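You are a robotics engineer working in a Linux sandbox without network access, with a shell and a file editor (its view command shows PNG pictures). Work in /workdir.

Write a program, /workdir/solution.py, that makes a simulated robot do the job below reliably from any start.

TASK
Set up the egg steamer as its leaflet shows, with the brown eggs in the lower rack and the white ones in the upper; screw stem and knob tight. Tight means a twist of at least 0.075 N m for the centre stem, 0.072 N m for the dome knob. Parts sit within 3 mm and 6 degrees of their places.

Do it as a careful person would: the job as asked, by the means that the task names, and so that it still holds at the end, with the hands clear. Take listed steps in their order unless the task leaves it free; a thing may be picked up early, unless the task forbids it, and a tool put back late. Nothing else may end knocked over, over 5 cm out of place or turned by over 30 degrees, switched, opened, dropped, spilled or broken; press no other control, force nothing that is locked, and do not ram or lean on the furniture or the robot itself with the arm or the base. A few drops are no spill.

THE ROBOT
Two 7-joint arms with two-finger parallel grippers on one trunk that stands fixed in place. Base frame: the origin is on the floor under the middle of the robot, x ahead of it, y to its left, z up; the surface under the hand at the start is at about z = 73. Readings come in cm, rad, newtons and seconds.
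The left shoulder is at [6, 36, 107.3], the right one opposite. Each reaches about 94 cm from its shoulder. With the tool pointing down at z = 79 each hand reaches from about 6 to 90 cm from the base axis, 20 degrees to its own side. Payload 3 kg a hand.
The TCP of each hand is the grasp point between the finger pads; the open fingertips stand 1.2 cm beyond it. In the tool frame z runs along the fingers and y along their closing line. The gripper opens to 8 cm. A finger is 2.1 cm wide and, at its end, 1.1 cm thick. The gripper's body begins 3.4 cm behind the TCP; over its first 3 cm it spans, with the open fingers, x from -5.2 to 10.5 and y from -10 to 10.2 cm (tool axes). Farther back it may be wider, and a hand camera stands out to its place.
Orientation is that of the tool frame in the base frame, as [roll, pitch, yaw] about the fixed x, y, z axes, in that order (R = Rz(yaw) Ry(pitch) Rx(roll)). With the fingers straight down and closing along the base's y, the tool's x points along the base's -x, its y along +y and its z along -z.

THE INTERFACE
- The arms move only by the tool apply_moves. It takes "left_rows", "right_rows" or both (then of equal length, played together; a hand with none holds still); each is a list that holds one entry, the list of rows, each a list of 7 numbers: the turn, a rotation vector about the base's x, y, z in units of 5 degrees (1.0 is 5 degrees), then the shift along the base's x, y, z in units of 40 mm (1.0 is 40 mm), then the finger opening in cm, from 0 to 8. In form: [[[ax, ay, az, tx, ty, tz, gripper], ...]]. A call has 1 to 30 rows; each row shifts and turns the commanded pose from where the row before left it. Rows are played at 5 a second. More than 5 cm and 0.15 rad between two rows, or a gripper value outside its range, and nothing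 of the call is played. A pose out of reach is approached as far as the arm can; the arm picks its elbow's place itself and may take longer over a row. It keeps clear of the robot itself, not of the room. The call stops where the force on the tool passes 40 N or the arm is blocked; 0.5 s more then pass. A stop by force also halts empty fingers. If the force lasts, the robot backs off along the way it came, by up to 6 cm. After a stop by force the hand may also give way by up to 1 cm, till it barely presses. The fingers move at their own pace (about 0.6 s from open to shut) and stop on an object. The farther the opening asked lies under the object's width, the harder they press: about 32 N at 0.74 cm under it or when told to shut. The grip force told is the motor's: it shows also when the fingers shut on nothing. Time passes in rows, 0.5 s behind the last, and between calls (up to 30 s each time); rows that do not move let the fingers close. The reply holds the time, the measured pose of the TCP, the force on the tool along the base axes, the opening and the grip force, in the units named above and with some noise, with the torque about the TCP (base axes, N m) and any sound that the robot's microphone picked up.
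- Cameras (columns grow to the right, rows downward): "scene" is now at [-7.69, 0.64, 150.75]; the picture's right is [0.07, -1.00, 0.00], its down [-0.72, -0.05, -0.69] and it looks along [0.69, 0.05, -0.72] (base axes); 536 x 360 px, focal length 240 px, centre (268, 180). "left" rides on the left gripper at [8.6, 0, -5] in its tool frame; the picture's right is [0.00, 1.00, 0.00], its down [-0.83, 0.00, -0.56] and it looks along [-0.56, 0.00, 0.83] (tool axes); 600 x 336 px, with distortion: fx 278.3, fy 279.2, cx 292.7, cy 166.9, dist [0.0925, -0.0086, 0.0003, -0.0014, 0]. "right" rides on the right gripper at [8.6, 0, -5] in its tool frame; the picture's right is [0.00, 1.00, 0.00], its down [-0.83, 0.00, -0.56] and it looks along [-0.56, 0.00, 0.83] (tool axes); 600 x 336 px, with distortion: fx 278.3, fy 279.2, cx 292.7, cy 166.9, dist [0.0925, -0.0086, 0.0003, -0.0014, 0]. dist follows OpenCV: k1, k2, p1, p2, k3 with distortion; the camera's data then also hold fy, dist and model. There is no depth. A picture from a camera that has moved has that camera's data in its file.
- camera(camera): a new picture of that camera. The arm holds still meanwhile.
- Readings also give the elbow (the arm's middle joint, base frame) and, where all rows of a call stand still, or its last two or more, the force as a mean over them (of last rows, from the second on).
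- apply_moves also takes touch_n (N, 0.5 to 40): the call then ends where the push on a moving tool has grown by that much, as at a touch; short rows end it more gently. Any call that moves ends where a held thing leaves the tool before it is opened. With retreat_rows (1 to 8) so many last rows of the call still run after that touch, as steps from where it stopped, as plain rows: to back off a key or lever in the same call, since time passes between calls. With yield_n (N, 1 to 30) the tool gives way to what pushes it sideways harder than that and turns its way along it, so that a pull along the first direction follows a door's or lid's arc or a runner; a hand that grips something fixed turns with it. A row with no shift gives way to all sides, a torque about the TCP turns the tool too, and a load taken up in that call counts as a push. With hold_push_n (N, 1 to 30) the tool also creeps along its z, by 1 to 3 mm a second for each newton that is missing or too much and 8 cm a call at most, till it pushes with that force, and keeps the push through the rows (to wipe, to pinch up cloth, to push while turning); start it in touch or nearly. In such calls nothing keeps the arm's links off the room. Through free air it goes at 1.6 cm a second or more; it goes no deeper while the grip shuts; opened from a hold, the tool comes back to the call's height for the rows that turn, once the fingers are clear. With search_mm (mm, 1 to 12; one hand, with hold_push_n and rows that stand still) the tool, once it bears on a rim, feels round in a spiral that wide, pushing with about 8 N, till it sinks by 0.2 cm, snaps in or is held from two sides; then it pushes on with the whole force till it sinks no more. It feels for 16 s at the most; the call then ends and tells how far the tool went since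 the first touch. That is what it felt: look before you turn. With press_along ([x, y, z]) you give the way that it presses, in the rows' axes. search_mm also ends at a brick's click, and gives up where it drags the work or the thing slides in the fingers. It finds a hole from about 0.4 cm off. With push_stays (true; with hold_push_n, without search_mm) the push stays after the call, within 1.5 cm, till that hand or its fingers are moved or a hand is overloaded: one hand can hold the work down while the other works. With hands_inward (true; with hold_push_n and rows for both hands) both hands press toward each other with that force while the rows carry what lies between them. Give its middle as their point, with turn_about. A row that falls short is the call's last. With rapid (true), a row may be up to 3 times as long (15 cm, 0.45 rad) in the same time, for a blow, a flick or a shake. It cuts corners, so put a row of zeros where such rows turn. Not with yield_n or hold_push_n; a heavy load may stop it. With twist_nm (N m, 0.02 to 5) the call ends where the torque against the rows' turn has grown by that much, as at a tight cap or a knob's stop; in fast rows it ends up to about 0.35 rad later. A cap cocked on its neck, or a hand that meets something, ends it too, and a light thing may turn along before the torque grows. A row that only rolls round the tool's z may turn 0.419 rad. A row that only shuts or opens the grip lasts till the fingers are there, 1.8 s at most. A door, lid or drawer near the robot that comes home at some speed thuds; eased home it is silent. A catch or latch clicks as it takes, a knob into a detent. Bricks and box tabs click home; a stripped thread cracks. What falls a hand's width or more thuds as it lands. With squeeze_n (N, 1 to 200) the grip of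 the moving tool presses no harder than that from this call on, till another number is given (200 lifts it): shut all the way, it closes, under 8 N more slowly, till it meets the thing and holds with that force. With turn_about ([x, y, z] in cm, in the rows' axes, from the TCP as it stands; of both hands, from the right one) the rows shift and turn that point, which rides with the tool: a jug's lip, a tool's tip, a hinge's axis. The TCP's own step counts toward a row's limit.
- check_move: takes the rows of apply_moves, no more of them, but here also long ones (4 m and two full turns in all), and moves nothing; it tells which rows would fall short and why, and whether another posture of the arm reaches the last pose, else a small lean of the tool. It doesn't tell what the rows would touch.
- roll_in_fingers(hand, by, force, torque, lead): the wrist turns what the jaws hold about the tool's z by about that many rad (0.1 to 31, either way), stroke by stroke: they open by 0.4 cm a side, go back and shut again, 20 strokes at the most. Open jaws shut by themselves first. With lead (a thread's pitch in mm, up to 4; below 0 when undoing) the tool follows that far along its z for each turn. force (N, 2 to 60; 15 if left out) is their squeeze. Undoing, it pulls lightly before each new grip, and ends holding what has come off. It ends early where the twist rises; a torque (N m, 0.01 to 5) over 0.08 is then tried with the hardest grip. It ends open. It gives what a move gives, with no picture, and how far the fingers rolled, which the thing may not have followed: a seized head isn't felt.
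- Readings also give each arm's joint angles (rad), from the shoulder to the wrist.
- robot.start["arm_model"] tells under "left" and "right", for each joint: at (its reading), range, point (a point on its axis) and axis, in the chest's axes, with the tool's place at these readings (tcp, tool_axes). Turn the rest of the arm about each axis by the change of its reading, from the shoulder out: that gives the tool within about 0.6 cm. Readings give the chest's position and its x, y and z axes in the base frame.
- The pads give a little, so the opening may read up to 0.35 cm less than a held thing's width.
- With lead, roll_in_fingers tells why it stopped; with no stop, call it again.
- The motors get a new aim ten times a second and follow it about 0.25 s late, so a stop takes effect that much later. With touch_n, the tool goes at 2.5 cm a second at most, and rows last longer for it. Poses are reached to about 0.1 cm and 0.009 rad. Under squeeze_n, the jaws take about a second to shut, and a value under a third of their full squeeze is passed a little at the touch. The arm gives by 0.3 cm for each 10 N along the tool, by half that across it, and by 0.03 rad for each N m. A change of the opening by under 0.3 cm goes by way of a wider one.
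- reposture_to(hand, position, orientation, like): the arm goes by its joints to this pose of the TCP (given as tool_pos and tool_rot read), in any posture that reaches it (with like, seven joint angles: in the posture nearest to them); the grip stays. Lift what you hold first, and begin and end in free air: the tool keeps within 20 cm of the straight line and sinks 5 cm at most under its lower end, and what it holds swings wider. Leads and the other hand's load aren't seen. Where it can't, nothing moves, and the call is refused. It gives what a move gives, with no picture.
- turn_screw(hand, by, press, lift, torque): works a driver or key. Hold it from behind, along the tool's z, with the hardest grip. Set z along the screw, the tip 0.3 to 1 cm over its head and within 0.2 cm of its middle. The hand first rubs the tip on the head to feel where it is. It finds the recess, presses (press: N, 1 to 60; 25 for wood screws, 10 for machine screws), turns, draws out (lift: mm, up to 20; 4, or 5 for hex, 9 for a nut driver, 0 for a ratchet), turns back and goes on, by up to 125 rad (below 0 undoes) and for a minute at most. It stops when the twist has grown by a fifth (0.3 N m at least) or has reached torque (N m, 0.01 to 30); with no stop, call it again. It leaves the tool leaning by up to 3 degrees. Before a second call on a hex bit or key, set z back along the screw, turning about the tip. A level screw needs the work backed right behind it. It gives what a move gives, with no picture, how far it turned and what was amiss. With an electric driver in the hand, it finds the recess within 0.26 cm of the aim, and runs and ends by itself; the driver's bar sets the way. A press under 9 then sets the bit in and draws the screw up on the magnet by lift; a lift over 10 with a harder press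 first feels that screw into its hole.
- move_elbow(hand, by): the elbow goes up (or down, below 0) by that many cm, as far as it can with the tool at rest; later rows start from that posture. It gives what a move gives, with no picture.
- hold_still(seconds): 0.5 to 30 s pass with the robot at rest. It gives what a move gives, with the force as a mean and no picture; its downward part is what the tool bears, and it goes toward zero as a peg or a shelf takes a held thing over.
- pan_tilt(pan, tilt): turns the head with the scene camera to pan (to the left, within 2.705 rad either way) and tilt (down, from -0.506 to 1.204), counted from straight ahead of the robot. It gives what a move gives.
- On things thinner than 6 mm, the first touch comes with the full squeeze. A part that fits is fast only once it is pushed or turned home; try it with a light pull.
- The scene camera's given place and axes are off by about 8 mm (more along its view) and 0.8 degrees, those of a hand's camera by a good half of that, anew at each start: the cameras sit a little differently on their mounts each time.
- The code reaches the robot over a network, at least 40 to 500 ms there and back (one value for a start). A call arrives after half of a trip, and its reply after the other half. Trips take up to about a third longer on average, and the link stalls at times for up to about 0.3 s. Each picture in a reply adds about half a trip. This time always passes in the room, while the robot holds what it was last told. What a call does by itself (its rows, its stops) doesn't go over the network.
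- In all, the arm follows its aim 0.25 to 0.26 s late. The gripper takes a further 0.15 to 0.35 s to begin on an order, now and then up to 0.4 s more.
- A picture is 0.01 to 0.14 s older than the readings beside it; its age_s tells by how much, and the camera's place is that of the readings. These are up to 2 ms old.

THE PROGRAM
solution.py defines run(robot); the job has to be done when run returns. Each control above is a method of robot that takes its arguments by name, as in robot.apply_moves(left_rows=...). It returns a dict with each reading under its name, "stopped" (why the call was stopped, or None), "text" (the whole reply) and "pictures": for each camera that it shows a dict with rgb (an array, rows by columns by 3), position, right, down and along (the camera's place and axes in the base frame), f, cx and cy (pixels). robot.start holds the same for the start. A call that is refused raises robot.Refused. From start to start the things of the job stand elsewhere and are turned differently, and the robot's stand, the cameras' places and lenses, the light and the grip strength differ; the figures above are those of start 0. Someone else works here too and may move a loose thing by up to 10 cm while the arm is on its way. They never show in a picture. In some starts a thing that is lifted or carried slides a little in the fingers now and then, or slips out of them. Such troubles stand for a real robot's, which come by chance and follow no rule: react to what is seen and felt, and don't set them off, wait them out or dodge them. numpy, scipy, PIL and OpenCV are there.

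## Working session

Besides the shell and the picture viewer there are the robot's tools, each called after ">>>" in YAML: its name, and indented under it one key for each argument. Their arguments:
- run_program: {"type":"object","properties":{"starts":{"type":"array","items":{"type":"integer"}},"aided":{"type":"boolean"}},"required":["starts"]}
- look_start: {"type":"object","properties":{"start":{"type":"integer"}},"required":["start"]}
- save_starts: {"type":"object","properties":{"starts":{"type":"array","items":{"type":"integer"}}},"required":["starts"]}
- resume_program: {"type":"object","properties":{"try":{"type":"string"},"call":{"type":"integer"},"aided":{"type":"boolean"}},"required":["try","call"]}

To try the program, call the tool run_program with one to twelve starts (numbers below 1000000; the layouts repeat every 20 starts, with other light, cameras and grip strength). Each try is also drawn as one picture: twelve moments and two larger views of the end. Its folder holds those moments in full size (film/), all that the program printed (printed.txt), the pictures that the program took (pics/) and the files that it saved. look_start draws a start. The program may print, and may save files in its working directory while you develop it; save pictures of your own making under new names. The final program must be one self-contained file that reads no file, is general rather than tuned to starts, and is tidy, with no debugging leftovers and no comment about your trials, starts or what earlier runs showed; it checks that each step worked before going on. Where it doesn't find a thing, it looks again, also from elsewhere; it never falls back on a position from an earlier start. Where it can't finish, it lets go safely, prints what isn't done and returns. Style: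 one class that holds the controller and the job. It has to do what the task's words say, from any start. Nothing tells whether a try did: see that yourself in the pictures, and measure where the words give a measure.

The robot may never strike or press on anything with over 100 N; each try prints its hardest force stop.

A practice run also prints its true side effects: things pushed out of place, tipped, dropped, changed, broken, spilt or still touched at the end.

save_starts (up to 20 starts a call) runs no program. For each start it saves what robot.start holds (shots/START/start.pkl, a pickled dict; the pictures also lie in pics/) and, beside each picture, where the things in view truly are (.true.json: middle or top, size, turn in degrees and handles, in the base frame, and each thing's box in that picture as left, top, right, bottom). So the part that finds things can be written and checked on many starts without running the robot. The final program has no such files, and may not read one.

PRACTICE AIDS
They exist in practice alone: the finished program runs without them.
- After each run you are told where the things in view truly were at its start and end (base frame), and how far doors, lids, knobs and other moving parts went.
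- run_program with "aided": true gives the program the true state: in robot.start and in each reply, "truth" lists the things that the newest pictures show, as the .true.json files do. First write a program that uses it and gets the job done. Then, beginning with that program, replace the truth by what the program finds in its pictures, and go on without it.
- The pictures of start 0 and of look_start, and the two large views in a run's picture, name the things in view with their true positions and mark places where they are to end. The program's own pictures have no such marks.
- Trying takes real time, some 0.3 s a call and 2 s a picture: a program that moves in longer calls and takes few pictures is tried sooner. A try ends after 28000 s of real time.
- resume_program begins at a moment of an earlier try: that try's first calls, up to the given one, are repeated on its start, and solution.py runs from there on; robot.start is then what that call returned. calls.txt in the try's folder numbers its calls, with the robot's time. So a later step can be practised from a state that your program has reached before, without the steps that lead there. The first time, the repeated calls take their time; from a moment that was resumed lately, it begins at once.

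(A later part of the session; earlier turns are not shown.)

```bash
cd /workdir; ls runs | tail -12; for s in 30 31 32 33 34 35 36 37; do echo "== $s"; grep -E "Setback|inspect|!" runs/035_start$s/printed.txt | head -20; done
```

```text
034_start2
034_start27
034_start28
034_start29
035_start30
035_start31
035_start32
035_start33
035_start34
035_start35
035_start36
035_start37
== 30
[105 v19 t203] inspect stem True [-0.06, 0.05, 0.1] tilt 0.2 yaw -0 sh 0.88/216 err[-0.0, 0.1, 0.1] T(tilt 0 yaw 0 foot 78.8) | base [69.03, 4.52, 74.24] err[0.0, 0.0, 0.1] T(tilt 0 yaw 0 foot 74.2)
[136 v25 t267] inspect rack True [-0.04, -0.04, -0.02] tilt 0.4 yaw 1 sh 0.74/899 err[-0.0, -0.1, 0.0] T(tilt 0 yaw 0 foot 79.2) | base [69.03, 4.48, 74.23] err[0.0, -0.0, 0.1] T(tilt 0 yaw 0 foot 74.2)
[224 v37 t451] inspect brown True [-0.02, 0.05, 0.17] tilt 1.9 yaw -24 sh 0.99/216 err[-0.0, 0.0, 0.1] T(tilt 1 yaw -25 foot 78.1) | base [69.03, 4.54, 74.21] err[0.0, 0.0, 0.1] T(tilt 0 yaw 0 foot 74.2)
[224 v37 t451] inspect brown True [-0.01, -0.08, 0.05] tilt 1.7 yaw -65 sh 1.00/123 err[-0.0, -0.0, 0.1] T(tilt 1 yaw -66 foot 78.1) | base [69.03, 4.54, 74.23] err[0.0, 0.0, 0.1] T(tilt 0 yaw 0 foot 74.2)
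[224 v37 t451] inspect brown True [-0.08, -0.0, 0.11] tilt 0.9 yaw 35 sh 0.96/144 err[-0.0, 0.0, 0.1] T(tilt 0 yaw 35 foot 78.2) | base [69.02, 4.54, 74.24] err[0.0, 0.0, 0.1] T(tilt 0 yaw 0 foot 74.2)
[224 v37 t451] inspect brown True [0.05, -0.02, 0.14] tilt 1.3 yaw -14 sh 0.98/201 err[-0.0, 0.0, 0.2] T(tilt 1 yaw -15 foot 78.1) | base [69.02, 4.54, 74.23] err[0.0, 0.0, 0.1] T(tilt 0 yaw 0 foot 74.2)
[255 v46 t516] inspect riser True [-0.02, 0.05, 0.01] tilt 0.1 yaw 29 sh 0.71/350 err[-0.0, 0.1, 0.1] T(tilt 0 yaw 29 foot 79.2) | base [69.01, 4.58, 74.24] err[0.0, 0.1, 0.1] T(tilt 0 yaw 0 foot 74.2)
[284 v51 t576] inspect rack True [-0.08, 0.03, -0.05] tilt 0.5 yaw -0 sh 0.71/935 err[-0.1, 0.0, 0.0] T(tilt 0 yaw 0 foot 85.6) | base [69.03, 4.5, 74.25] err[0.0, 0.0, 0.1] T(tilt 0 yaw 0 foot 74.2)
[369 v62 t758] inspect white True [0.02, -0.12, 0.03] tilt 1.4 yaw -65 sh 0.85/125 err[-0.0, 0.1, 0.1] T(tilt 2 yaw -67 foot 84.5) | base [69.0, 4.53, 74.24] err[0.0, 0.0, 0.1] T(tilt 0 yaw 0 foot 74.2)
[369 v62 t758] inspect white True [0.08, -0.04, 0.11] tilt 1.3 yaw -5 sh 0.90/201 err[-0.0, -0.0, 0.1] T(tilt 1 yaw -6 foot 84.5) | base [68.99, 4.53, 74.25] err[-0.0, 0.0, 0.1] T(tilt 0 yaw 0 foot 74.2)
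[369 v62 t758] inspect white True [-0.03, 0.06, 0.14] tilt 1.8 yaw 5 sh 0.96/214 err[-0.0, 0.0, 0.1] T(tilt 0 yaw 5 foot 84.6) | base [68.99, 4.53, 74.25] err[-0.0, 0.0, 0.1] T(tilt 0 yaw 0 foot 74.2)
[369 v62 t758] inspect white True [-0.11, -0.05, 0.1] tilt 2.2 yaw 75 sh 0.86/152 err[-0.1, 0.0, 0.1] T(tilt 2 yaw 73 foot 84.5) | base [68.99, 4.53, 74.25] err[-0.0, 0.0, 0.1] T(tilt 0 yaw 0 foot 74.2)
[398 v69 t833] inspect dome True [-0.02, -0.02, -0.07] tilt 0.1 yaw -0 sh 0.96/80 err[0.0, 0.0, 0.1] T(tilt 0 yaw 0 foot 85.6) | base [69.03, 4.47, 74.3] err[0.0, -0.0, 0.1] T(tilt 0 yaw 0 foot 74.2)
[496 v74 t1024] inspect knob True [-0.02, 0.06, -0.11] tilt 0.1 yaw 0 sh 0.98/104 err[0.0, 0.0, -0.0] T(tilt 0 yaw -33 foot 93.9) | base [69.02, 4.46, 74.31] err[0.0, -0.0, 0.2] T(tilt 0 yaw 0 foot 74.2)
== 31
[123 v19 t218] inspect stem True [-0.07, 0.02, 0.13] tilt 0.1 yaw -0 sh 0.86/209 err[-0.0, 0.1, 0.1] T(tilt 0 yaw 0 foot 78.8) | base [69.07, 4.59, 74.26] err[0.1, 0.1, 0.1] T(tilt 0 yaw 0 foot 74.2)
[155 v25 t279] inspect rack True [-0.01, -0.06, -0.02] tilt 0.8 yaw -0 sh 0.72/879 err[-0.1, -0.0, 0.0] T(tilt 0 yaw 0 foot 79.2) | base [69.02, 4.57, 74.26] err[0.0, 0.1, 0.1] T(tilt 0 yaw 0 foot 74.2)
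   ! 223 apply_moves ['stopped in row 7 (right hand): the held thing left the tool; the commanded pose is now the measured one']
Setback at "put the brown eggs in": the brown has left the fingers
[258 v40 t494] inspect brown True [-0.05, 0.06, 0.16] tilt 2.0 yaw 34 sh 0.92/146 err[-0.0, 0.1, 0.2] T(tilt 0 yaw 35 foot 78.2) | base [69.02, 4.6, 74.24] err[0.0, 0.1, 0.1] T(tilt 0 yaw 0 foot 74.2)
[258 v40 t494] inspect brown True [-0.07, 0.0, 0.03] tilt 4.1 yaw -66 sh 0.97/121 err[0.0, 0.1, 0.1] T(tilt 1 yaw -66 foot 78.1) | base [69.01, 4.6, 74.25] err[0.0, 0.1, 0.1] T(tilt 0 yaw 0 foot 74.2)
[258 v40 t494] inspect brown True [-0.05, -0.05, 0.13] tilt 0.4 yaw -1 sh 0.93/201 err[0.0, 0.1, 0.2] T(tilt 0 yaw -1 foot 78.1) | base [69.01, 4.6, 74.25] err[0.0, 0.1, 0.1] T(tilt 0 yaw 0 foot 74.2)
[258 v40 t494] inspect brown True [-0.0, -0.02, 0.17] tilt 2.9 yaw -26 sh 0.93/212 err[-0.1, 0.1, 0.1] T(tilt 1 yaw -32 foot 78.1) | base [69.01, 4.6, 74.25] err[0.0, 0.1, 0.1] T(tilt 0 yaw 0 foot 74.2)
[291 v51 t557] inspect riser True [0.08, -0.02, -0.03] tilt 0.0 yaw 29 sh 0.66/424 err[0.1, 0.1, 0.1] T(tilt 0 yaw 30 foot 79.2) | base [69.07, 4.59, 74.28] err[0.1, 0.1, 0.1] T(tilt 0 yaw 0 foot 74.2)
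[324 v58 t623] inspect rack True [-0.0, 0.01, -0.06] tilt 0.8 yaw -2 sh 0.71/895 err[0.0, 0.1, 0.0] T(tilt 0 yaw -2 foot 85.6) | base [69.03, 4.55, 74.29] err[0.0, 0.0, 0.1] T(tilt 0 yaw 0 foot 74.2)
   ! 378 apply_moves ['stopped in row 5 (right hand): the held thing left the tool; the commanded pose is now the measured one']
Setback at "put the white eggs in": the white has left the fingers
[435 v75 t841] inspect white True [-0.06, -0.03, 0.04] tilt 2.5 yaw -70 sh 0.78/124 err[-0.0, 0.1, 0.1] T(tilt 1 yaw -70 foot 84.5) | base [69.01, 4.64, 74.27] err[0.0, 0.1, 0.1] T(tilt 0 yaw 0 foot 74.2)
[435 v75 t841] inspect white True [0.0, -0.09, 0.12] tilt 1.4 yaw -2 sh 0.80/197 err[-0.0, 0.0, 0.2] T(tilt 1 yaw -1 foot 84.5) | base [69.01, 4.65, 74.28] err[0.0, 0.1, 0.1] T(tilt 0 yaw 0 foot 74.2)
[435 v75 t841] inspect white True [0.06, 0.03, 0.16] tilt 4.3 yaw -1 sh 0.93/209 err[-0.0, 0.1, 0.1] T(tilt 2 yaw -2 foot 84.5) | base [69.0, 4.64, 74.29] err[0.0, 0.1, 0.1] T(tilt 0 yaw 0 foot 74.2)
[435 v75 t841] inspect white True [-0.03, 0.04, 0.12] tilt 2.0 yaw 79 sh 0.80/149 err[-0.1, 0.1, 0.1] T(tilt 0 yaw 73 foot 84.5) | base [69.0, 4.64, 74.29] err[-0.0, 0.1, 0.1] T(tilt 0 yaw 0 foot 74.2)
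[463 v82 t908] inspect dome True [0.0, 0.07, -0.11] tilt 0.0 yaw -0 sh 0.93/73 err[0.0, 0.1, 0.1] T(tilt 0 yaw 0 foot 85.6) | base [69.12, 4.59, 74.32] err[0.1, 0.1, 0.2] T(tilt 0 yaw 0 foot 74.2)
[563 v87 t1093] inspect knob True [-0.06, 0.04, -0.14] tilt 0.0 yaw -0 sh 0.88/92 err[0.1, -0.0, -0.0] T(tilt 0 yaw -27 foot 93.9) | base [69.1, 4.56, 74.34] err[0.1, 0.1, 0.2] T(tilt 0 yaw 0 foot 74.2)
== 32
[119 v19 t224] inspect stem True [-0.01, 0.02, -0.02] tilt 0.1 yaw -0 sh 0.78/208 err[0.0, -0.0, -0.0] T(tilt 0 yaw 1 foot 78.8) | base [69.43, 4.64, 74.26] err[0.0, -0.1, 0.1] T(tilt 0 yaw 1 foot 74.2)
[149 v25 t286] inspect rack True [-0.02, -0.02, -0.04] tilt 0.5 yaw 0 sh 0.70/872 err[-0.0, -0.1, 0.0] T(tilt 0 yaw 0 foot 79.2) | base [69.37, 4.6, 74.25] err[-0.0, -0.1, 0.1] T(tilt 0 yaw 1 foot 74.2)
[236 v36 t472] inspect brown True [-0.01, 0.0, 0.13] tilt 1.1 yaw -15 sh 0.99/196 err[-0.0, 0.0, 0.1] T(tilt 0 yaw -16 foot 78.2) | base [69.43, 4.69, 74.25] err[0.0, -0.0, 0.1] T(tilt 0 yaw 1 foot 74.2)
[236 v36 t472] inspect brown True [-0.03, 0.06, 0.15] tilt 0.9 yaw -25 sh 0.99/210 err[-0.0, 0.0, 0.1] T(tilt 0 yaw -25 foot 78.2) | base [69.42, 4.69, 74.26] err[0.0, -0.0, 0.1] T(tilt 0 yaw 1 foot 74.2)
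[236 v36 t472] inspect brown True [-0.08, 0.04, 0.12] tilt 1.7 yaw 35 sh 0.95/147 err[-0.0, 0.0, 0.1] T(tilt 0 yaw 35 foot 78.2) | base [69.42, 4.69, 74.26] err[0.0, -0.0, 0.1] T(tilt 0 yaw 1 foot 74.2)
[236 v36 t472] inspect brown True [-0.04, -0.03, 0.04] tilt 2.3 yaw -70 sh 0.99/120 err[0.0, -0.0, 0.1] T(tilt 1 yaw -70 foot 78.1) | base [69.42, 4.69, 74.26] err[0.0, -0.0, 0.1] T(tilt 0 yaw 1 foot 74.2)
[266 v45 t536] inspect riser True [-0.03, 0.07, -0.0] tilt 0.1 yaw 29 sh 0.70/374 err[0.0, 0.1, 0.1] T(tilt 0 yaw 25 foot 79.2) | base [69.44, 4.7, 74.27] err[0.0, -0.0, 0.1] T(tilt 0 yaw 1 foot 74.2)
[295 v50 t598] inspect rack True [-0.05, 0.04, -0.06] tilt 0.6 yaw -0 sh 0.70/922 err[-0.1, -0.1, 0.0] T(tilt 0 yaw 0 foot 85.6) | base [69.4, 4.6, 74.26] err[0.0, -0.1, 0.1] T(tilt 0 yaw 1 foot 74.2)
[375 v61 t770] inspect white True [-0.06, -0.05, 0.06] tilt 2.4 yaw -70 sh 0.86/125 err[0.0, -0.1, 0.1] T(tilt 2 yaw -70 foot 84.5) | base [69.46, 4.71, 74.27] err[0.1, 0.0, 0.1] T(tilt 0 yaw 1 foot 74.2)
[375 v61 t770] inspect white True [0.04, -0.1, 0.13] tilt 3.7 yaw -0 sh 0.89/198 err[0.1, -0.1, 0.2] T(tilt 2 yaw 0 foot 84.5) | base [69.46, 4.71, 74.28] err[0.1, 0.0, 0.1] T(tilt 0 yaw 1 foot 74.2)
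[375 v61 t770] inspect white True [0.08, 0.02, 0.16] tilt 3.1 yaw -1 sh 0.87/209 err[0.1, -0.0, 0.1] T(tilt 2 yaw -1 foot 84.5) | base [69.45, 4.71, 74.28] err[0.1, 0.0, 0.1] T(tilt 0 yaw 1 foot 74.2)
[375 v61 t770] inspect white True [-0.01, 0.04, 0.11] tilt 4.0 yaw 70 sh 0.89/149 err[0.0, -0.0, 0.1] T(tilt 2 yaw 71 foot 84.5) | base [69.45, 4.7, 74.28] err[0.0, 0.0, 0.1] T(tilt 0 yaw 1 foot 74.2)
[402 v68 t840] inspect dome True [-0.06, -0.07, -0.06] tilt 0.0 yaw -0 sh 1.00/77 err[0.0, -0.0, 0.1] T(tilt 0 yaw 0 foot 85.6) | base [69.47, 4.65, 74.3] err[0.1, -0.0, 0.2] T(tilt 0 yaw 1 foot 74.2)
[497 v73 t1021] inspect knob True [-0.04, 0.06, -0.1] tilt 0.1 yaw 0 sh 0.99/96 err[0.1, -0.1, 0.0] T(tilt 0 yaw -31 foot 93.9) | base [69.5, 4.55, 74.31] err[0.1, -0.2, 0.2] T(tilt 0 yaw 1 foot 74.2)
== 33
[118 v19 t236] inspect stem True [0.01, 0.02, -0.04] tilt 0.1 yaw -0 sh 0.85/208 err[-0.0, 0.1, -0.1] T(tilt 0 yaw -2 foot 78.8) | base [69.07, 4.46, 74.23] err[-0.0, 0.1, 0.1] T(tilt 0 yaw -2 foot 74.2)
[149 v25 t301] inspect rack True [0.03, -0.07, -0.02] tilt 0.5 yaw -3 sh 0.77/870 err[0.0, -0.1, 0.0] T(tilt 0 yaw -3 foot 79.2) | base [69.1, 4.38, 74.23] err[-0.0, -0.0, 0.1] T(tilt 0 yaw -2 foot 74.2)
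   ! 158 apply_moves ['stopped in row 5 (left hand): the held thing left the tool; the commanded pose is now the measured one']
Setback at "put the brown eggs in": the brown has left the fingers
[254 v40 t542] inspect brown True [-0.02, -0.03, 0.13] tilt 1.0 yaw 7 sh 0.96/190 err[0.0, -0.0, 0.1] T(tilt 0 yaw 7 foot 78.1) | base [69.1, 4.41, 74.24] err[0.0, 0.0, 0.1] T(tilt 0 yaw -2 foot 74.2)
[254 v40 t542] inspect brown True [0.0, 0.02, 0.18] tilt 1.2 yaw -28 sh 0.99/204 err[-0.0, -0.0, 0.2] T(tilt 0 yaw -28 foot 78.1) | base [69.1, 4.41, 74.24] err[-0.0, 0.0, 0.1] T(tilt 0 yaw -2 foot 74.2)
[254 v40 t542] inspect brown True [-0.04, 0.04, 0.12] tilt 1.0 yaw 35 sh 0.97/143 err[0.0, -0.1, 0.1] T(tilt 0 yaw 35 foot 78.2) | base [69.1, 4.41, 74.24] err[-0.0, 0.0, 0.1] T(tilt 0 yaw -2 foot 74.2)
[254 v40 t542] inspect brown True [-0.07, -0.03, 0.04] tilt 2.5 yaw -64 sh 0.99/116 err[0.0, -0.1, 0.1] T(tilt 2 yaw -70 foot 78.1) | base [69.1, 4.41, 74.24] err[-0.0, 0.0, 0.1] T(tilt 0 yaw -2 foot 74.2)
[284 v49 t607] inspect riser True [-0.01, 0.0, -0.02] tilt 0.2 yaw 29 sh 0.73/360 err[0.1, 0.1, 0.1] T(tilt 0 yaw 26 foot 79.2) | base [69.17, 4.49, 74.25] err[0.1, 0.1, 0.1] T(tilt 0 yaw -2 foot 74.2)
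[312 v54 t667] inspect rack True [-0.04, -0.02, -0.05] tilt 0.7 yaw -2 sh 0.74/909 err[0.0, -0.1, -0.0] T(tilt 0 yaw -3 foot 85.6) | base [69.08, 4.34, 74.25] err[-0.0, -0.1, 0.1] T(tilt 0 yaw -2 foot 74.2)
[395 v65 t852] inspect white True [0.0, -0.03, 0.03] tilt 1.5 yaw -70 sh 0.85/121 err[0.0, 0.0, 0.1] T(tilt 1 yaw -70 foot 84.5) | base [69.17, 4.45, 74.26] err[0.1, 0.1, 0.1] T(tilt 0 yaw -2 foot 74.2)
[395 v65 t852] inspect white True [0.08, -0.04, 0.11] tilt 1.1 yaw -3 sh 0.83/190 err[0.0, -0.0, 0.1] T(tilt 2 yaw -3 foot 84.5) | base [69.16, 4.45, 74.27] err[0.1, 0.0, 0.1] T(tilt 0 yaw -2 foot 74.2)
[395 v65 t852] inspect white True [0.05, 0.08, 0.14] tilt 4.3 yaw -2 sh 0.92/195 err[0.0, -0.1, 0.1] T(tilt 3 yaw -2 foot 84.4) | base [69.15, 4.44, 74.28] err[0.1, 0.0, 0.1] T(tilt 0 yaw -2 foot 74.2)
[395 v65 t852] inspect white True [-0.05, 0.02, 0.08] tilt 1.9 yaw 70 sh 0.86/151 err[-0.0, 0.0, 0.1] T(tilt 1 yaw 69 foot 84.5) | base [69.15, 4.44, 74.28] err[0.0, 0.0, 0.1] T(tilt 0 yaw -2 foot 74.2)
[423 v72 t922] inspect dome True [0.05, 0.02, -0.09] tilt 0.1 yaw 0 sh 1.00/75 err[0.0, 0.1, 0.1] T(tilt 0 yaw 0 foot 85.6) | base [69.16, 4.5, 74.29] err[0.1, 0.1, 0.1] T(tilt 0 yaw -2 foot 74.2)
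[513 v77 t1113] inspect knob True [-0.02, 0.01, -0.13] tilt 0.0 yaw 0 sh 1.00/96 err[0.0, 0.1, -0.0] T(tilt 0 yaw -42 foot 93.9) | base [69.13, 4.47, 74.28] err[0.0, 0.1, 0.1] T(tilt 0 yaw -2 foot 74.2)
== 34
[124 v19 t207] inspect stem True [-0.12, 0.07, 0.07] tilt 0.0 yaw -0 sh 0.87/208 err[-0.0, 0.1, 0.0] T(tilt 0 yaw 0 foot 78.8) | base [69.17, 4.5, 74.21] err[0.1, -0.0, 0.1] T(tilt 0 yaw 0 foot 74.2)
[168 v25 t285] inspect rack True [-0.08, -0.01, 0.04] tilt 0.5 yaw -1 sh 0.69/881 err[-0.0, -0.1, 0.1] T(tilt 0 yaw -1 foot 79.2) | base [69.13, 4.43, 74.22] err[0.0, -0.1, 0.1] T(tilt 0 yaw 0 foot 74.2)
[253 v36 t457] inspect brown True [0.02, -0.01, 0.14] tilt 1.2 yaw -36 sh 1.00/213 err[0.0, 0.1, 0.2] T(tilt 1 yaw -35 foot 78.1) | base [69.14, 4.53, 74.22] err[0.0, 0.0, 0.1] T(tilt 0 yaw -1 foot 74.2)
[253 v36 t457] inspect brown True [-0.09, -0.05, 0.04] tilt 1.7 yaw -65 sh 1.00/122 err[-0.0, 0.1, 0.1] T(tilt 1 yaw -66 foot 78.1) | base [69.14, 4.53, 74.23] err[0.0, 0.0, 0.1] T(tilt 0 yaw -1 foot 74.2)
[253 v36 t457] inspect brown True [0.0, -0.08, 0.1] tilt 1.8 yaw -0 sh 0.99/199 err[-0.0, 0.1, 0.2] T(tilt 0 yaw -2 foot 78.1) | base [69.14, 4.53, 74.23] err[0.0, 0.0, 0.1] T(tilt 0 yaw -1 foot 74.2)
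[253 v36 t457] inspect brown True [-0.05, 0.03, 0.11] tilt 2.7 yaw 35 sh 0.97/150 err[0.0, 0.1, 0.2] T(tilt 1 yaw 35 foot 78.1) | base [69.14, 4.53, 74.23] err[0.0, 0.0, 0.1] T(tilt 0 yaw -1 foot 74.2)
[280 v45 t514] inspect riser True [-0.0, 0.07, 0.02] tilt 0.1 yaw 29 sh 0.72/383 err[-0.0, 0.1, 0.1] T(tilt 0 yaw 31 foot 79.2) | base [69.19, 4.53, 74.24] err[0.1, 0.0, 0.1] T(tilt 0 yaw -1 foot 74.2)
[326 v52 t594] inspect rack True [-0.01, 0.07, -0.01] tilt 0.2 yaw -1 sh 0.68/925 err[-0.1, 0.0, 0.1] T(tilt 0 yaw -1 foot 85.6) | base [69.13, 4.45, 74.26] err[0.0, -0.0, 0.1] T(tilt 0 yaw -1 foot 74.2)
[411 v63 t763] inspect white True [-0.1, -0.05, 0.06] tilt 0.9 yaw -66 sh 0.85/127 err[-0.0, 0.0, 0.1] T(tilt 1 yaw -63 foot 84.5) | base [69.2, 4.53, 74.24] err[0.1, 0.0, 0.1] T(tilt 0 yaw -1 foot 74.2)
[411 v63 t763] inspect white True [-0.02, -0.12, 0.1] tilt 1.2 yaw -6 sh 0.89/199 err[0.0, 0.1, 0.2] T(tilt 1 yaw -4 foot 84.5) | base [69.2, 4.53, 74.26] err[0.1, 0.0, 0.1] T(tilt 0 yaw -1 foot 74.2)
[411 v63 t763] inspect white True [0.06, -0.02, 0.1] tilt 1.1 yaw -6 sh 0.95/201 err[0.1, 0.0, 0.1] T(tilt 2 yaw -6 foot 84.5) | base [69.19, 4.53, 74.26] err[0.1, 0.0, 0.1] T(tilt 0 yaw -1 foot 74.2)
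[411 v63 t763] inspect white True [-0.03, 0.04, 0.07] tilt 1.3 yaw 75 sh 0.89/154 err[0.0, 0.1, 0.1] T(tilt 0 yaw 74 foot 84.5) | base [69.19, 4.53, 74.26] err[0.1, 0.0, 0.1] T(tilt 0 yaw -1 foot 74.2)
Setback at "put the dome on": the hand met something on its way to the dome
[451 v74 t845] inspect dome True [-0.1, -0.03, -0.04] tilt 0.0 yaw 0 sh 0.96/75 err[0.1, -0.0, 0.1] T(tilt 0 yaw 0 foot 85.6) | base [69.24, 4.43, 74.27] err[0.1, -0.1, 0.1] T(tilt 0 yaw -1 foot 74.2)
[547 v79 t1018] inspect knob True [-0.03, 0.09, -0.06] tilt 0.0 yaw -0 sh 0.79/91 err[0.0, -0.0, 0.0] T(tilt 0 yaw -29 foot 93.9) | base [69.45, 4.6, 74.29] err[0.1, -0.1, 0.1] T(tilt 0 yaw -4 foot 74.2)
== 35
[120 v19 t211] inspect stem True [-0.01, 0.02, 0.02] tilt 0.1 yaw -0 sh 0.87/206 err[0.0, 0.0, 0.0] T(tilt 0 yaw 4 foot 78.8) | base [69.11, 3.34, 74.28] err[0.0, 0.0, 0.1] T(tilt 0 yaw 0 foot 74.2)
[151 v25 t270] inspect rack True [0.01, -0.06, -0.02] tilt 0.1 yaw 0 sh 0.70/895 err[0.1, -0.0, 0.0] T(tilt 0 yaw 0 foot 79.2) | base [69.14, 3.35, 74.27] err[0.0, 0.0, 0.1] T(tilt 0 yaw 0 foot 74.2)
[243 v37 t452] inspect brown True [-0.03, 0.0, 0.12] tilt 1.8 yaw 0 sh 0.98/189 err[0.1, 0.0, 0.1] T(tilt 1 yaw 0 foot 78.1) | base [69.14, 3.37, 74.25] err[0.0, 0.1, 0.1] T(tilt 0 yaw 0 foot 74.2)
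[243 v37 t452] inspect brown True [-0.01, 0.05, 0.11] tilt 0.7 yaw -25 sh 0.99/193 err[0.0, 0.0, 0.1] T(tilt 0 yaw -25 foot 78.1) | base [69.13, 3.37, 74.25] err[0.0, 0.1, 0.1] T(tilt 0 yaw 0 foot 74.2)
[243 v37 t452] inspect brown True [-0.07, 0.03, 0.08] tilt 0.9 yaw -65 sh 1.00/119 err[0.1, -0.0, 0.1] T(tilt 0 yaw -66 foot 78.1) | base [69.14, 3.37, 74.26] err[0.0, 0.1, 0.1] T(tilt 0 yaw 0 foot 74.2)
[243 v37 t452] inspect brown True [-0.06, 0.07, 0.1] tilt 0.6 yaw 36 sh 0.97/135 err[0.0, 0.1, 0.1] T(tilt 0 yaw 35 foot 78.1) | base [69.14, 3.36, 74.25] err[0.0, 0.1, 0.1] T(tilt 0 yaw 0 foot 74.2)
[273 v46 t510] inspect riser True [-0.05, 0.03, -0.01] tilt 0.2 yaw 29 sh 0.73/365 err[0.1, 0.1, 0.1] T(tilt 0 yaw 27 foot 79.2) | base [69.13, 3.39, 74.28] err[0.0, 0.1, 0.1] T(tilt 0 yaw 0 foot 74.2)
[303 v51 t568] inspect rack True [-0.01, -0.01, -0.04] tilt 0.1 yaw -0 sh 0.71/924 err[-0.0, -0.0, 0.0] T(tilt 0 yaw 0 foot 85.6) | base [69.08, 3.3, 74.27] err[-0.0, 0.0, 0.1] T(tilt 0 yaw 0 foot 74.2)
[390 v62 t742] inspect white True [-0.07, 0.02, 0.07] tilt 0.9 yaw -70 sh 0.84/122 err[0.0, 0.0, 0.1] T(tilt 1 yaw -69 foot 84.5) | base [69.16, 3.39, 74.28] err[0.1, 0.1, 0.1] T(tilt 0 yaw 0 foot 74.2)
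[390 v62 t742] inspect white True [0.01, -0.07, 0.11] tilt 1.1 yaw 5 sh 0.89/188 err[0.1, -0.0, 0.2] T(tilt 1 yaw 5 foot 84.5) | base [69.16, 3.39, 74.28] err[0.1, 0.1, 0.1] T(tilt 0 yaw 0 foot 74.2)
[390 v62 t742] inspect white True [0.08, 0.04, 0.11] tilt 2.2 yaw 5 sh 0.93/187 err[0.1, 0.0, 0.2] T(tilt 2 yaw 4 foot 84.5) | base [69.15, 3.39, 74.29] err[0.1, 0.1, 0.1] T(tilt 0 yaw 0 foot 74.2)
[390 v62 t742] inspect white True [-0.0, 0.09, 0.11] tilt 2.6 yaw 75 sh 0.90/143 err[0.1, 0.0, 0.2] T(tilt 1 yaw 76 foot 84.5) | base [69.15, 3.38, 74.29] err[0.1, 0.1, 0.1] T(tilt 0 yaw 0 foot 74.2)
[418 v69 t811] inspect dome True [-0.1, -0.01, -0.07] tilt 0.0 yaw 0 sh 1.00/76 err[0.1, 0.0, 0.1] T(tilt 0 yaw 0 foot 85.6) | base [69.16, 3.36, 74.32] err[0.1, 0.1, 0.2] T(tilt 0 yaw 0 foot 74.2)
   ! 467 apply_moves ['stopped in row 1 (left hand): the held thing left the tool; the commanded pose is now the measured one']
Setback at "screw the knob tight": stopped in row 1 (left hand): the held thing left the tool; the commanded pose is now the measured one
[477 v75 t923] inspect knob True [-0.03, -0.01, 0.0] tilt 0.0 yaw -0 sh 0.98/103 err[-0.0, 0.0, 0.1] T(tilt 0 yaw 166 foot 94.2) | base [69.12, 3.34, 74.34] err[0.0, 0.0, 0.2] T(tilt 0 yaw 0 foot 74.2)
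[539 v78 t1038] inspect knob True [0.01, -0.01, -0.12] tilt 0.0 yaw -0 sh 1.00/92 err[0.0, 0.0, 0.0] T(tilt 0 yaw -38 foot 93.9) | base [69.13, 3.35, 74.35] err[0.0, 0.0, 0.2] T(tilt 0 yaw 0 foot 74.2)
== 36
[116 v19 t205] inspect stem True [0.01, 0.03, 0.01] tilt 0.0 yaw 0 sh 0.86/207 err[0.0, -0.0, 0.1] T(tilt 0 yaw 1 foot 78.8) | base [69.4, 4.54, 74.29] err[-0.0, -0.1, 0.1] T(tilt 0 yaw 1 foot 74.2)
[147 v25 t262] inspect rack True [-0.02, -0.07, -0.04] tilt 0.3 yaw -0 sh 0.76/874 err[0.1, -0.1, 0.1] T(tilt 0 yaw 0 foot 79.2) | base [69.38, 4.51, 74.29] err[-0.0, -0.1, 0.1] T(tilt 0 yaw 1 foot 74.2)
[229 v36 t428] inspect brown True [-0.02, -0.02, 0.1] tilt 1.6 yaw -15 sh 0.96/190 err[0.0, -0.0, 0.1] T(tilt 1 yaw -15 foot 78.1) | base [69.45, 4.61, 74.27] err[0.0, 0.0, 0.1] T(tilt 0 yaw 1 foot 74.2)
[229 v36 t428] inspect brown True [-0.03, 0.05, 0.08] tilt 1.7 yaw -65 sh 0.96/120 err[0.1, 0.0, 0.1] T(tilt 0 yaw -64 foot 78.2) | base [69.45, 4.6, 74.27] err[0.0, 0.0, 0.1] T(tilt 0 yaw 1 foot 74.2)
[229 v36 t428] inspect brown True [0.07, 0.02, 0.14] tilt 0.5 yaw -25 sh 0.98/199 err[0.1, -0.1, 0.2] T(tilt 0 yaw -26 foot 78.1) | base [69.45, 4.6, 74.27] err[0.0, 0.0, 0.1] T(tilt 0 yaw 1 foot 74.2)
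[229 v36 t428] inspect brown True [0.04, 0.1, 0.13] tilt 1.9 yaw 36 sh 0.95/133 err[0.1, -0.0, 0.2] T(tilt 0 yaw 36 foot 78.1) | base [69.44, 4.6, 74.27] err[0.0, 0.0, 0.1] T(tilt 0 yaw 1 foot 74.2)
Setback at "put the riser ring on": the riser is not seen in the hand
[270 v50 t496] inspect riser True [-0.05, 0.04, -0.0] tilt 0.2 yaw 28 sh 0.70/409 err[-0.0, 0.0, 0.1] T(tilt 0 yaw 29 foot 79.2) | base [69.45, 4.58, 74.28] err[0.0, -0.0, 0.1] T(tilt 0 yaw 1 foot 74.2)
[299 v55 t549] inspect rack True [0.02, -0.04, -0.04] tilt 0.4 yaw 1 sh 0.74/908 err[0.0, -0.1, 0.0] T(tilt 0 yaw 0 foot 85.6) | base [69.4, 4.47, 74.27] err[0.0, -0.1, 0.1] T(tilt 0 yaw 1 foot 74.2)
[383 v66 t715] inspect white True [-0.1, 0.08, 0.03] tilt 1.9 yaw -70 sh 0.86/120 err[0.1, 0.0, 0.1] T(tilt 1 yaw -68 foot 84.5) | base [69.46, 4.62, 74.28] err[0.1, 0.0, 0.1] T(tilt 0 yaw 1 foot 74.2)
[383 v66 t715] inspect white True [-0.06, -0.11, 0.11] tilt 0.9 yaw 6 sh 0.89/194 err[0.1, -0.0, 0.2] T(tilt 2 yaw 7 foot 84.5) | base [69.47, 4.63, 74.29] err[0.1, 0.0, 0.1] T(tilt 0 yaw 1 foot 74.2)
[383 v66 t715] inspect white True [0.06, 0.02, 0.14] tilt 4.0 yaw 5 sh 0.95/194 err[0.1, -0.0, 0.2] T(tilt 3 yaw 6 foot 84.4) | base [69.46, 4.62, 74.29] err[0.1, 0.0, 0.1] T(tilt 0 yaw 1 foot 74.2)
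[383 v66 t715] inspect white True [0.02, 0.1, 0.13] tilt 2.6 yaw 75 sh 0.78/134 err[0.1, -0.0, 0.2] T(tilt 1 yaw 76 foot 84.5) | base [69.46, 4.62, 74.29] err[0.1, 0.0, 0.1] T(tilt 0 yaw 1 foot 74.2)
[410 v73 t780] inspect dome True [-0.0, -0.09, -0.05] tilt 0.1 yaw 0 sh 1.00/76 err[0.0, 0.0, 0.1] T(tilt 0 yaw 0 foot 85.6) | base [69.45, 4.6, 74.31] err[0.1, -0.0, 0.2] T(tilt 0 yaw 1 foot 74.2)
[508 v78 t950] inspect knob True [0.01, -0.02, -0.11] tilt 0.0 yaw 0 sh 1.00/93 err[0.0, -0.0, 0.0] T(tilt 0 yaw -36 foot 93.9) | base [69.44, 4.57, 74.31] err[0.0, -0.0, 0.2] T(tilt 0 yaw 1 foot 74.2)
== 37
[129 v19 t230] inspect stem True [0.04, 0.01, -0.11] tilt 0.1 yaw -0 sh 0.90/214 err[0.0, -0.1, -0.1] T(tilt 0 yaw 0 foot 78.8) | base [69.18, 4.55, 74.23] err[-0.0, -0.1, 0.1] T(tilt 0 yaw 1 foot 74.2)
[161 v25 t294] inspect rack True [0.02, -0.08, -0.04] tilt 0.5 yaw 0 sh 0.76/882 err[-0.1, -0.1, -0.0] T(tilt 0 yaw 0 foot 79.2) | base [69.11, 4.49, 74.23] err[-0.1, -0.1, 0.1] T(tilt 0 yaw 1 foot 74.2)
[251 v37 t472] inspect brown True [-0.09, 0.06, 0.1] tilt 2.9 yaw -70 sh 0.98/120 err[-0.0, 0.0, 0.1] T(tilt 1 yaw -69 foot 78.1) | base [69.2, 4.6, 74.22] err[-0.0, 0.0, 0.1] T(tilt 0 yaw 1 foot 74.2)
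[251 v37 t472] inspect brown True [0.02, 0.05, 0.16] tilt 1.5 yaw -25 sh 0.98/204 err[0.0, -0.0, 0.1] T(tilt 0 yaw -25 foot 78.1) | base [69.19, 4.6, 74.23] err[-0.0, -0.0, 0.1] T(tilt 0 yaw 1 foot 74.2)
[251 v37 t472] inspect brown True [-0.05, 0.12, 0.15] tilt 1.4 yaw 35 sh 0.94/142 err[-0.0, 0.0, 0.1] T(tilt 0 yaw 35 foot 78.1) | base [69.19, 4.59, 74.24] err[-0.0, -0.0, 0.1] T(tilt 0 yaw 1 foot 74.2)
[251 v37 t472] inspect brown True [-0.04, 0.01, 0.12] tilt 0.4 yaw -15 sh 0.95/193 err[0.1, -0.0, 0.1] T(tilt 1 yaw -15 foot 78.1) | base [69.19, 4.59, 74.24] err[-0.0, -0.0, 0.1] T(tilt 0 yaw 1 foot 74.2)
[287 v48 t539] inspect riser True [0.07, 0.04, -0.03] tilt 0.2 yaw 30 sh 0.71/342 err[0.1, 0.1, 0.1] T(tilt 0 yaw 29 foot 79.2) | base [69.19, 4.64, 74.24] err[-0.0, 0.0, 0.1] T(tilt 0 yaw 1 foot 74.2)
[316 v53 t599] inspect rack True [0.01, -0.04, -0.05] tilt 0.6 yaw 0 sh 0.71/929 err[0.0, -0.1, -0.0] T(tilt 0 yaw 0 foot 85.6) | base [69.14, 4.54, 74.22] err[-0.1, -0.1, 0.1] T(tilt 0 yaw 1 foot 74.2)
[403 v64 t774] inspect white True [-0.04, -0.01, 0.0] tilt 1.6 yaw -70 sh 0.79/119 err[0.0, -0.0, 0.0] T(tilt 1 yaw -72 foot 84.5) | base [69.21, 4.63, 74.25] err[0.0, 0.0, 0.1] T(tilt 0 yaw 1 foot 74.2)
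[403 v64 t774] inspect white True [0.04, -0.08, 0.1] tilt 1.3 yaw -0 sh 0.83/191 err[0.0, -0.0, 0.1] T(tilt 2 yaw 0 foot 84.5) | base [69.21, 4.64, 74.25] err[0.0, 0.0, 0.1] T(tilt 0 yaw 1 foot 74.2)
[403 v64 t774] inspect white True [0.07, 0.01, 0.12] tilt 3.1 yaw 1 sh 0.84/192 err[0.1, 0.0, 0.1] T(tilt 1 yaw 0 foot 84.5) | base [69.2, 4.63, 74.25] err[-0.0, 0.0, 0.1] T(tilt 0 yaw 1 foot 74.2)
[403 v64 t774] inspect white True [-0.02, 0.03, 0.08] tilt 1.6 yaw 70 sh 0.92/142 err[0.0, -0.1, 0.1] T(tilt 1 yaw 69 foot 84.5) | base [69.2, 4.63, 74.25] err[-0.0, 0.0, 0.1] T(tilt 0 yaw 1 foot 74.2)
Setback at "put the dome on": the fingers did not shut on the dome
   ! 430 apply_moves ['heard: thud', 'stopped in row 10 (left hand): the held thing left the tool; the commanded pose is now the measured one']
Setback at "put the dome on": the dome has left the fingers
[464 v79 t893] inspect dome True [0.02, -0.16, -0.06] tilt 0.0 yaw 0 sh 0.99/81 err[-0.0, 0.1, 0.1] T(tilt 0 yaw 2 foot 85.6) | base [69.17, 4.63, 74.27] err[-0.0, 0.0, 0.1] T(tilt 0 yaw 1 foot 74.2)
[570 v84 t1085] inspect knob True [0.06, -0.01, -0.13] tilt 0.1 yaw 0 sh 1.00/104 err[0.0, -0.0, -0.1] T(tilt 0 yaw -34 foot 93.9) | base [69.16, 4.6, 74.27] err[-0.0, -0.0, 0.1] T(tilt 0 yaw 1 foot 74.2)
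```

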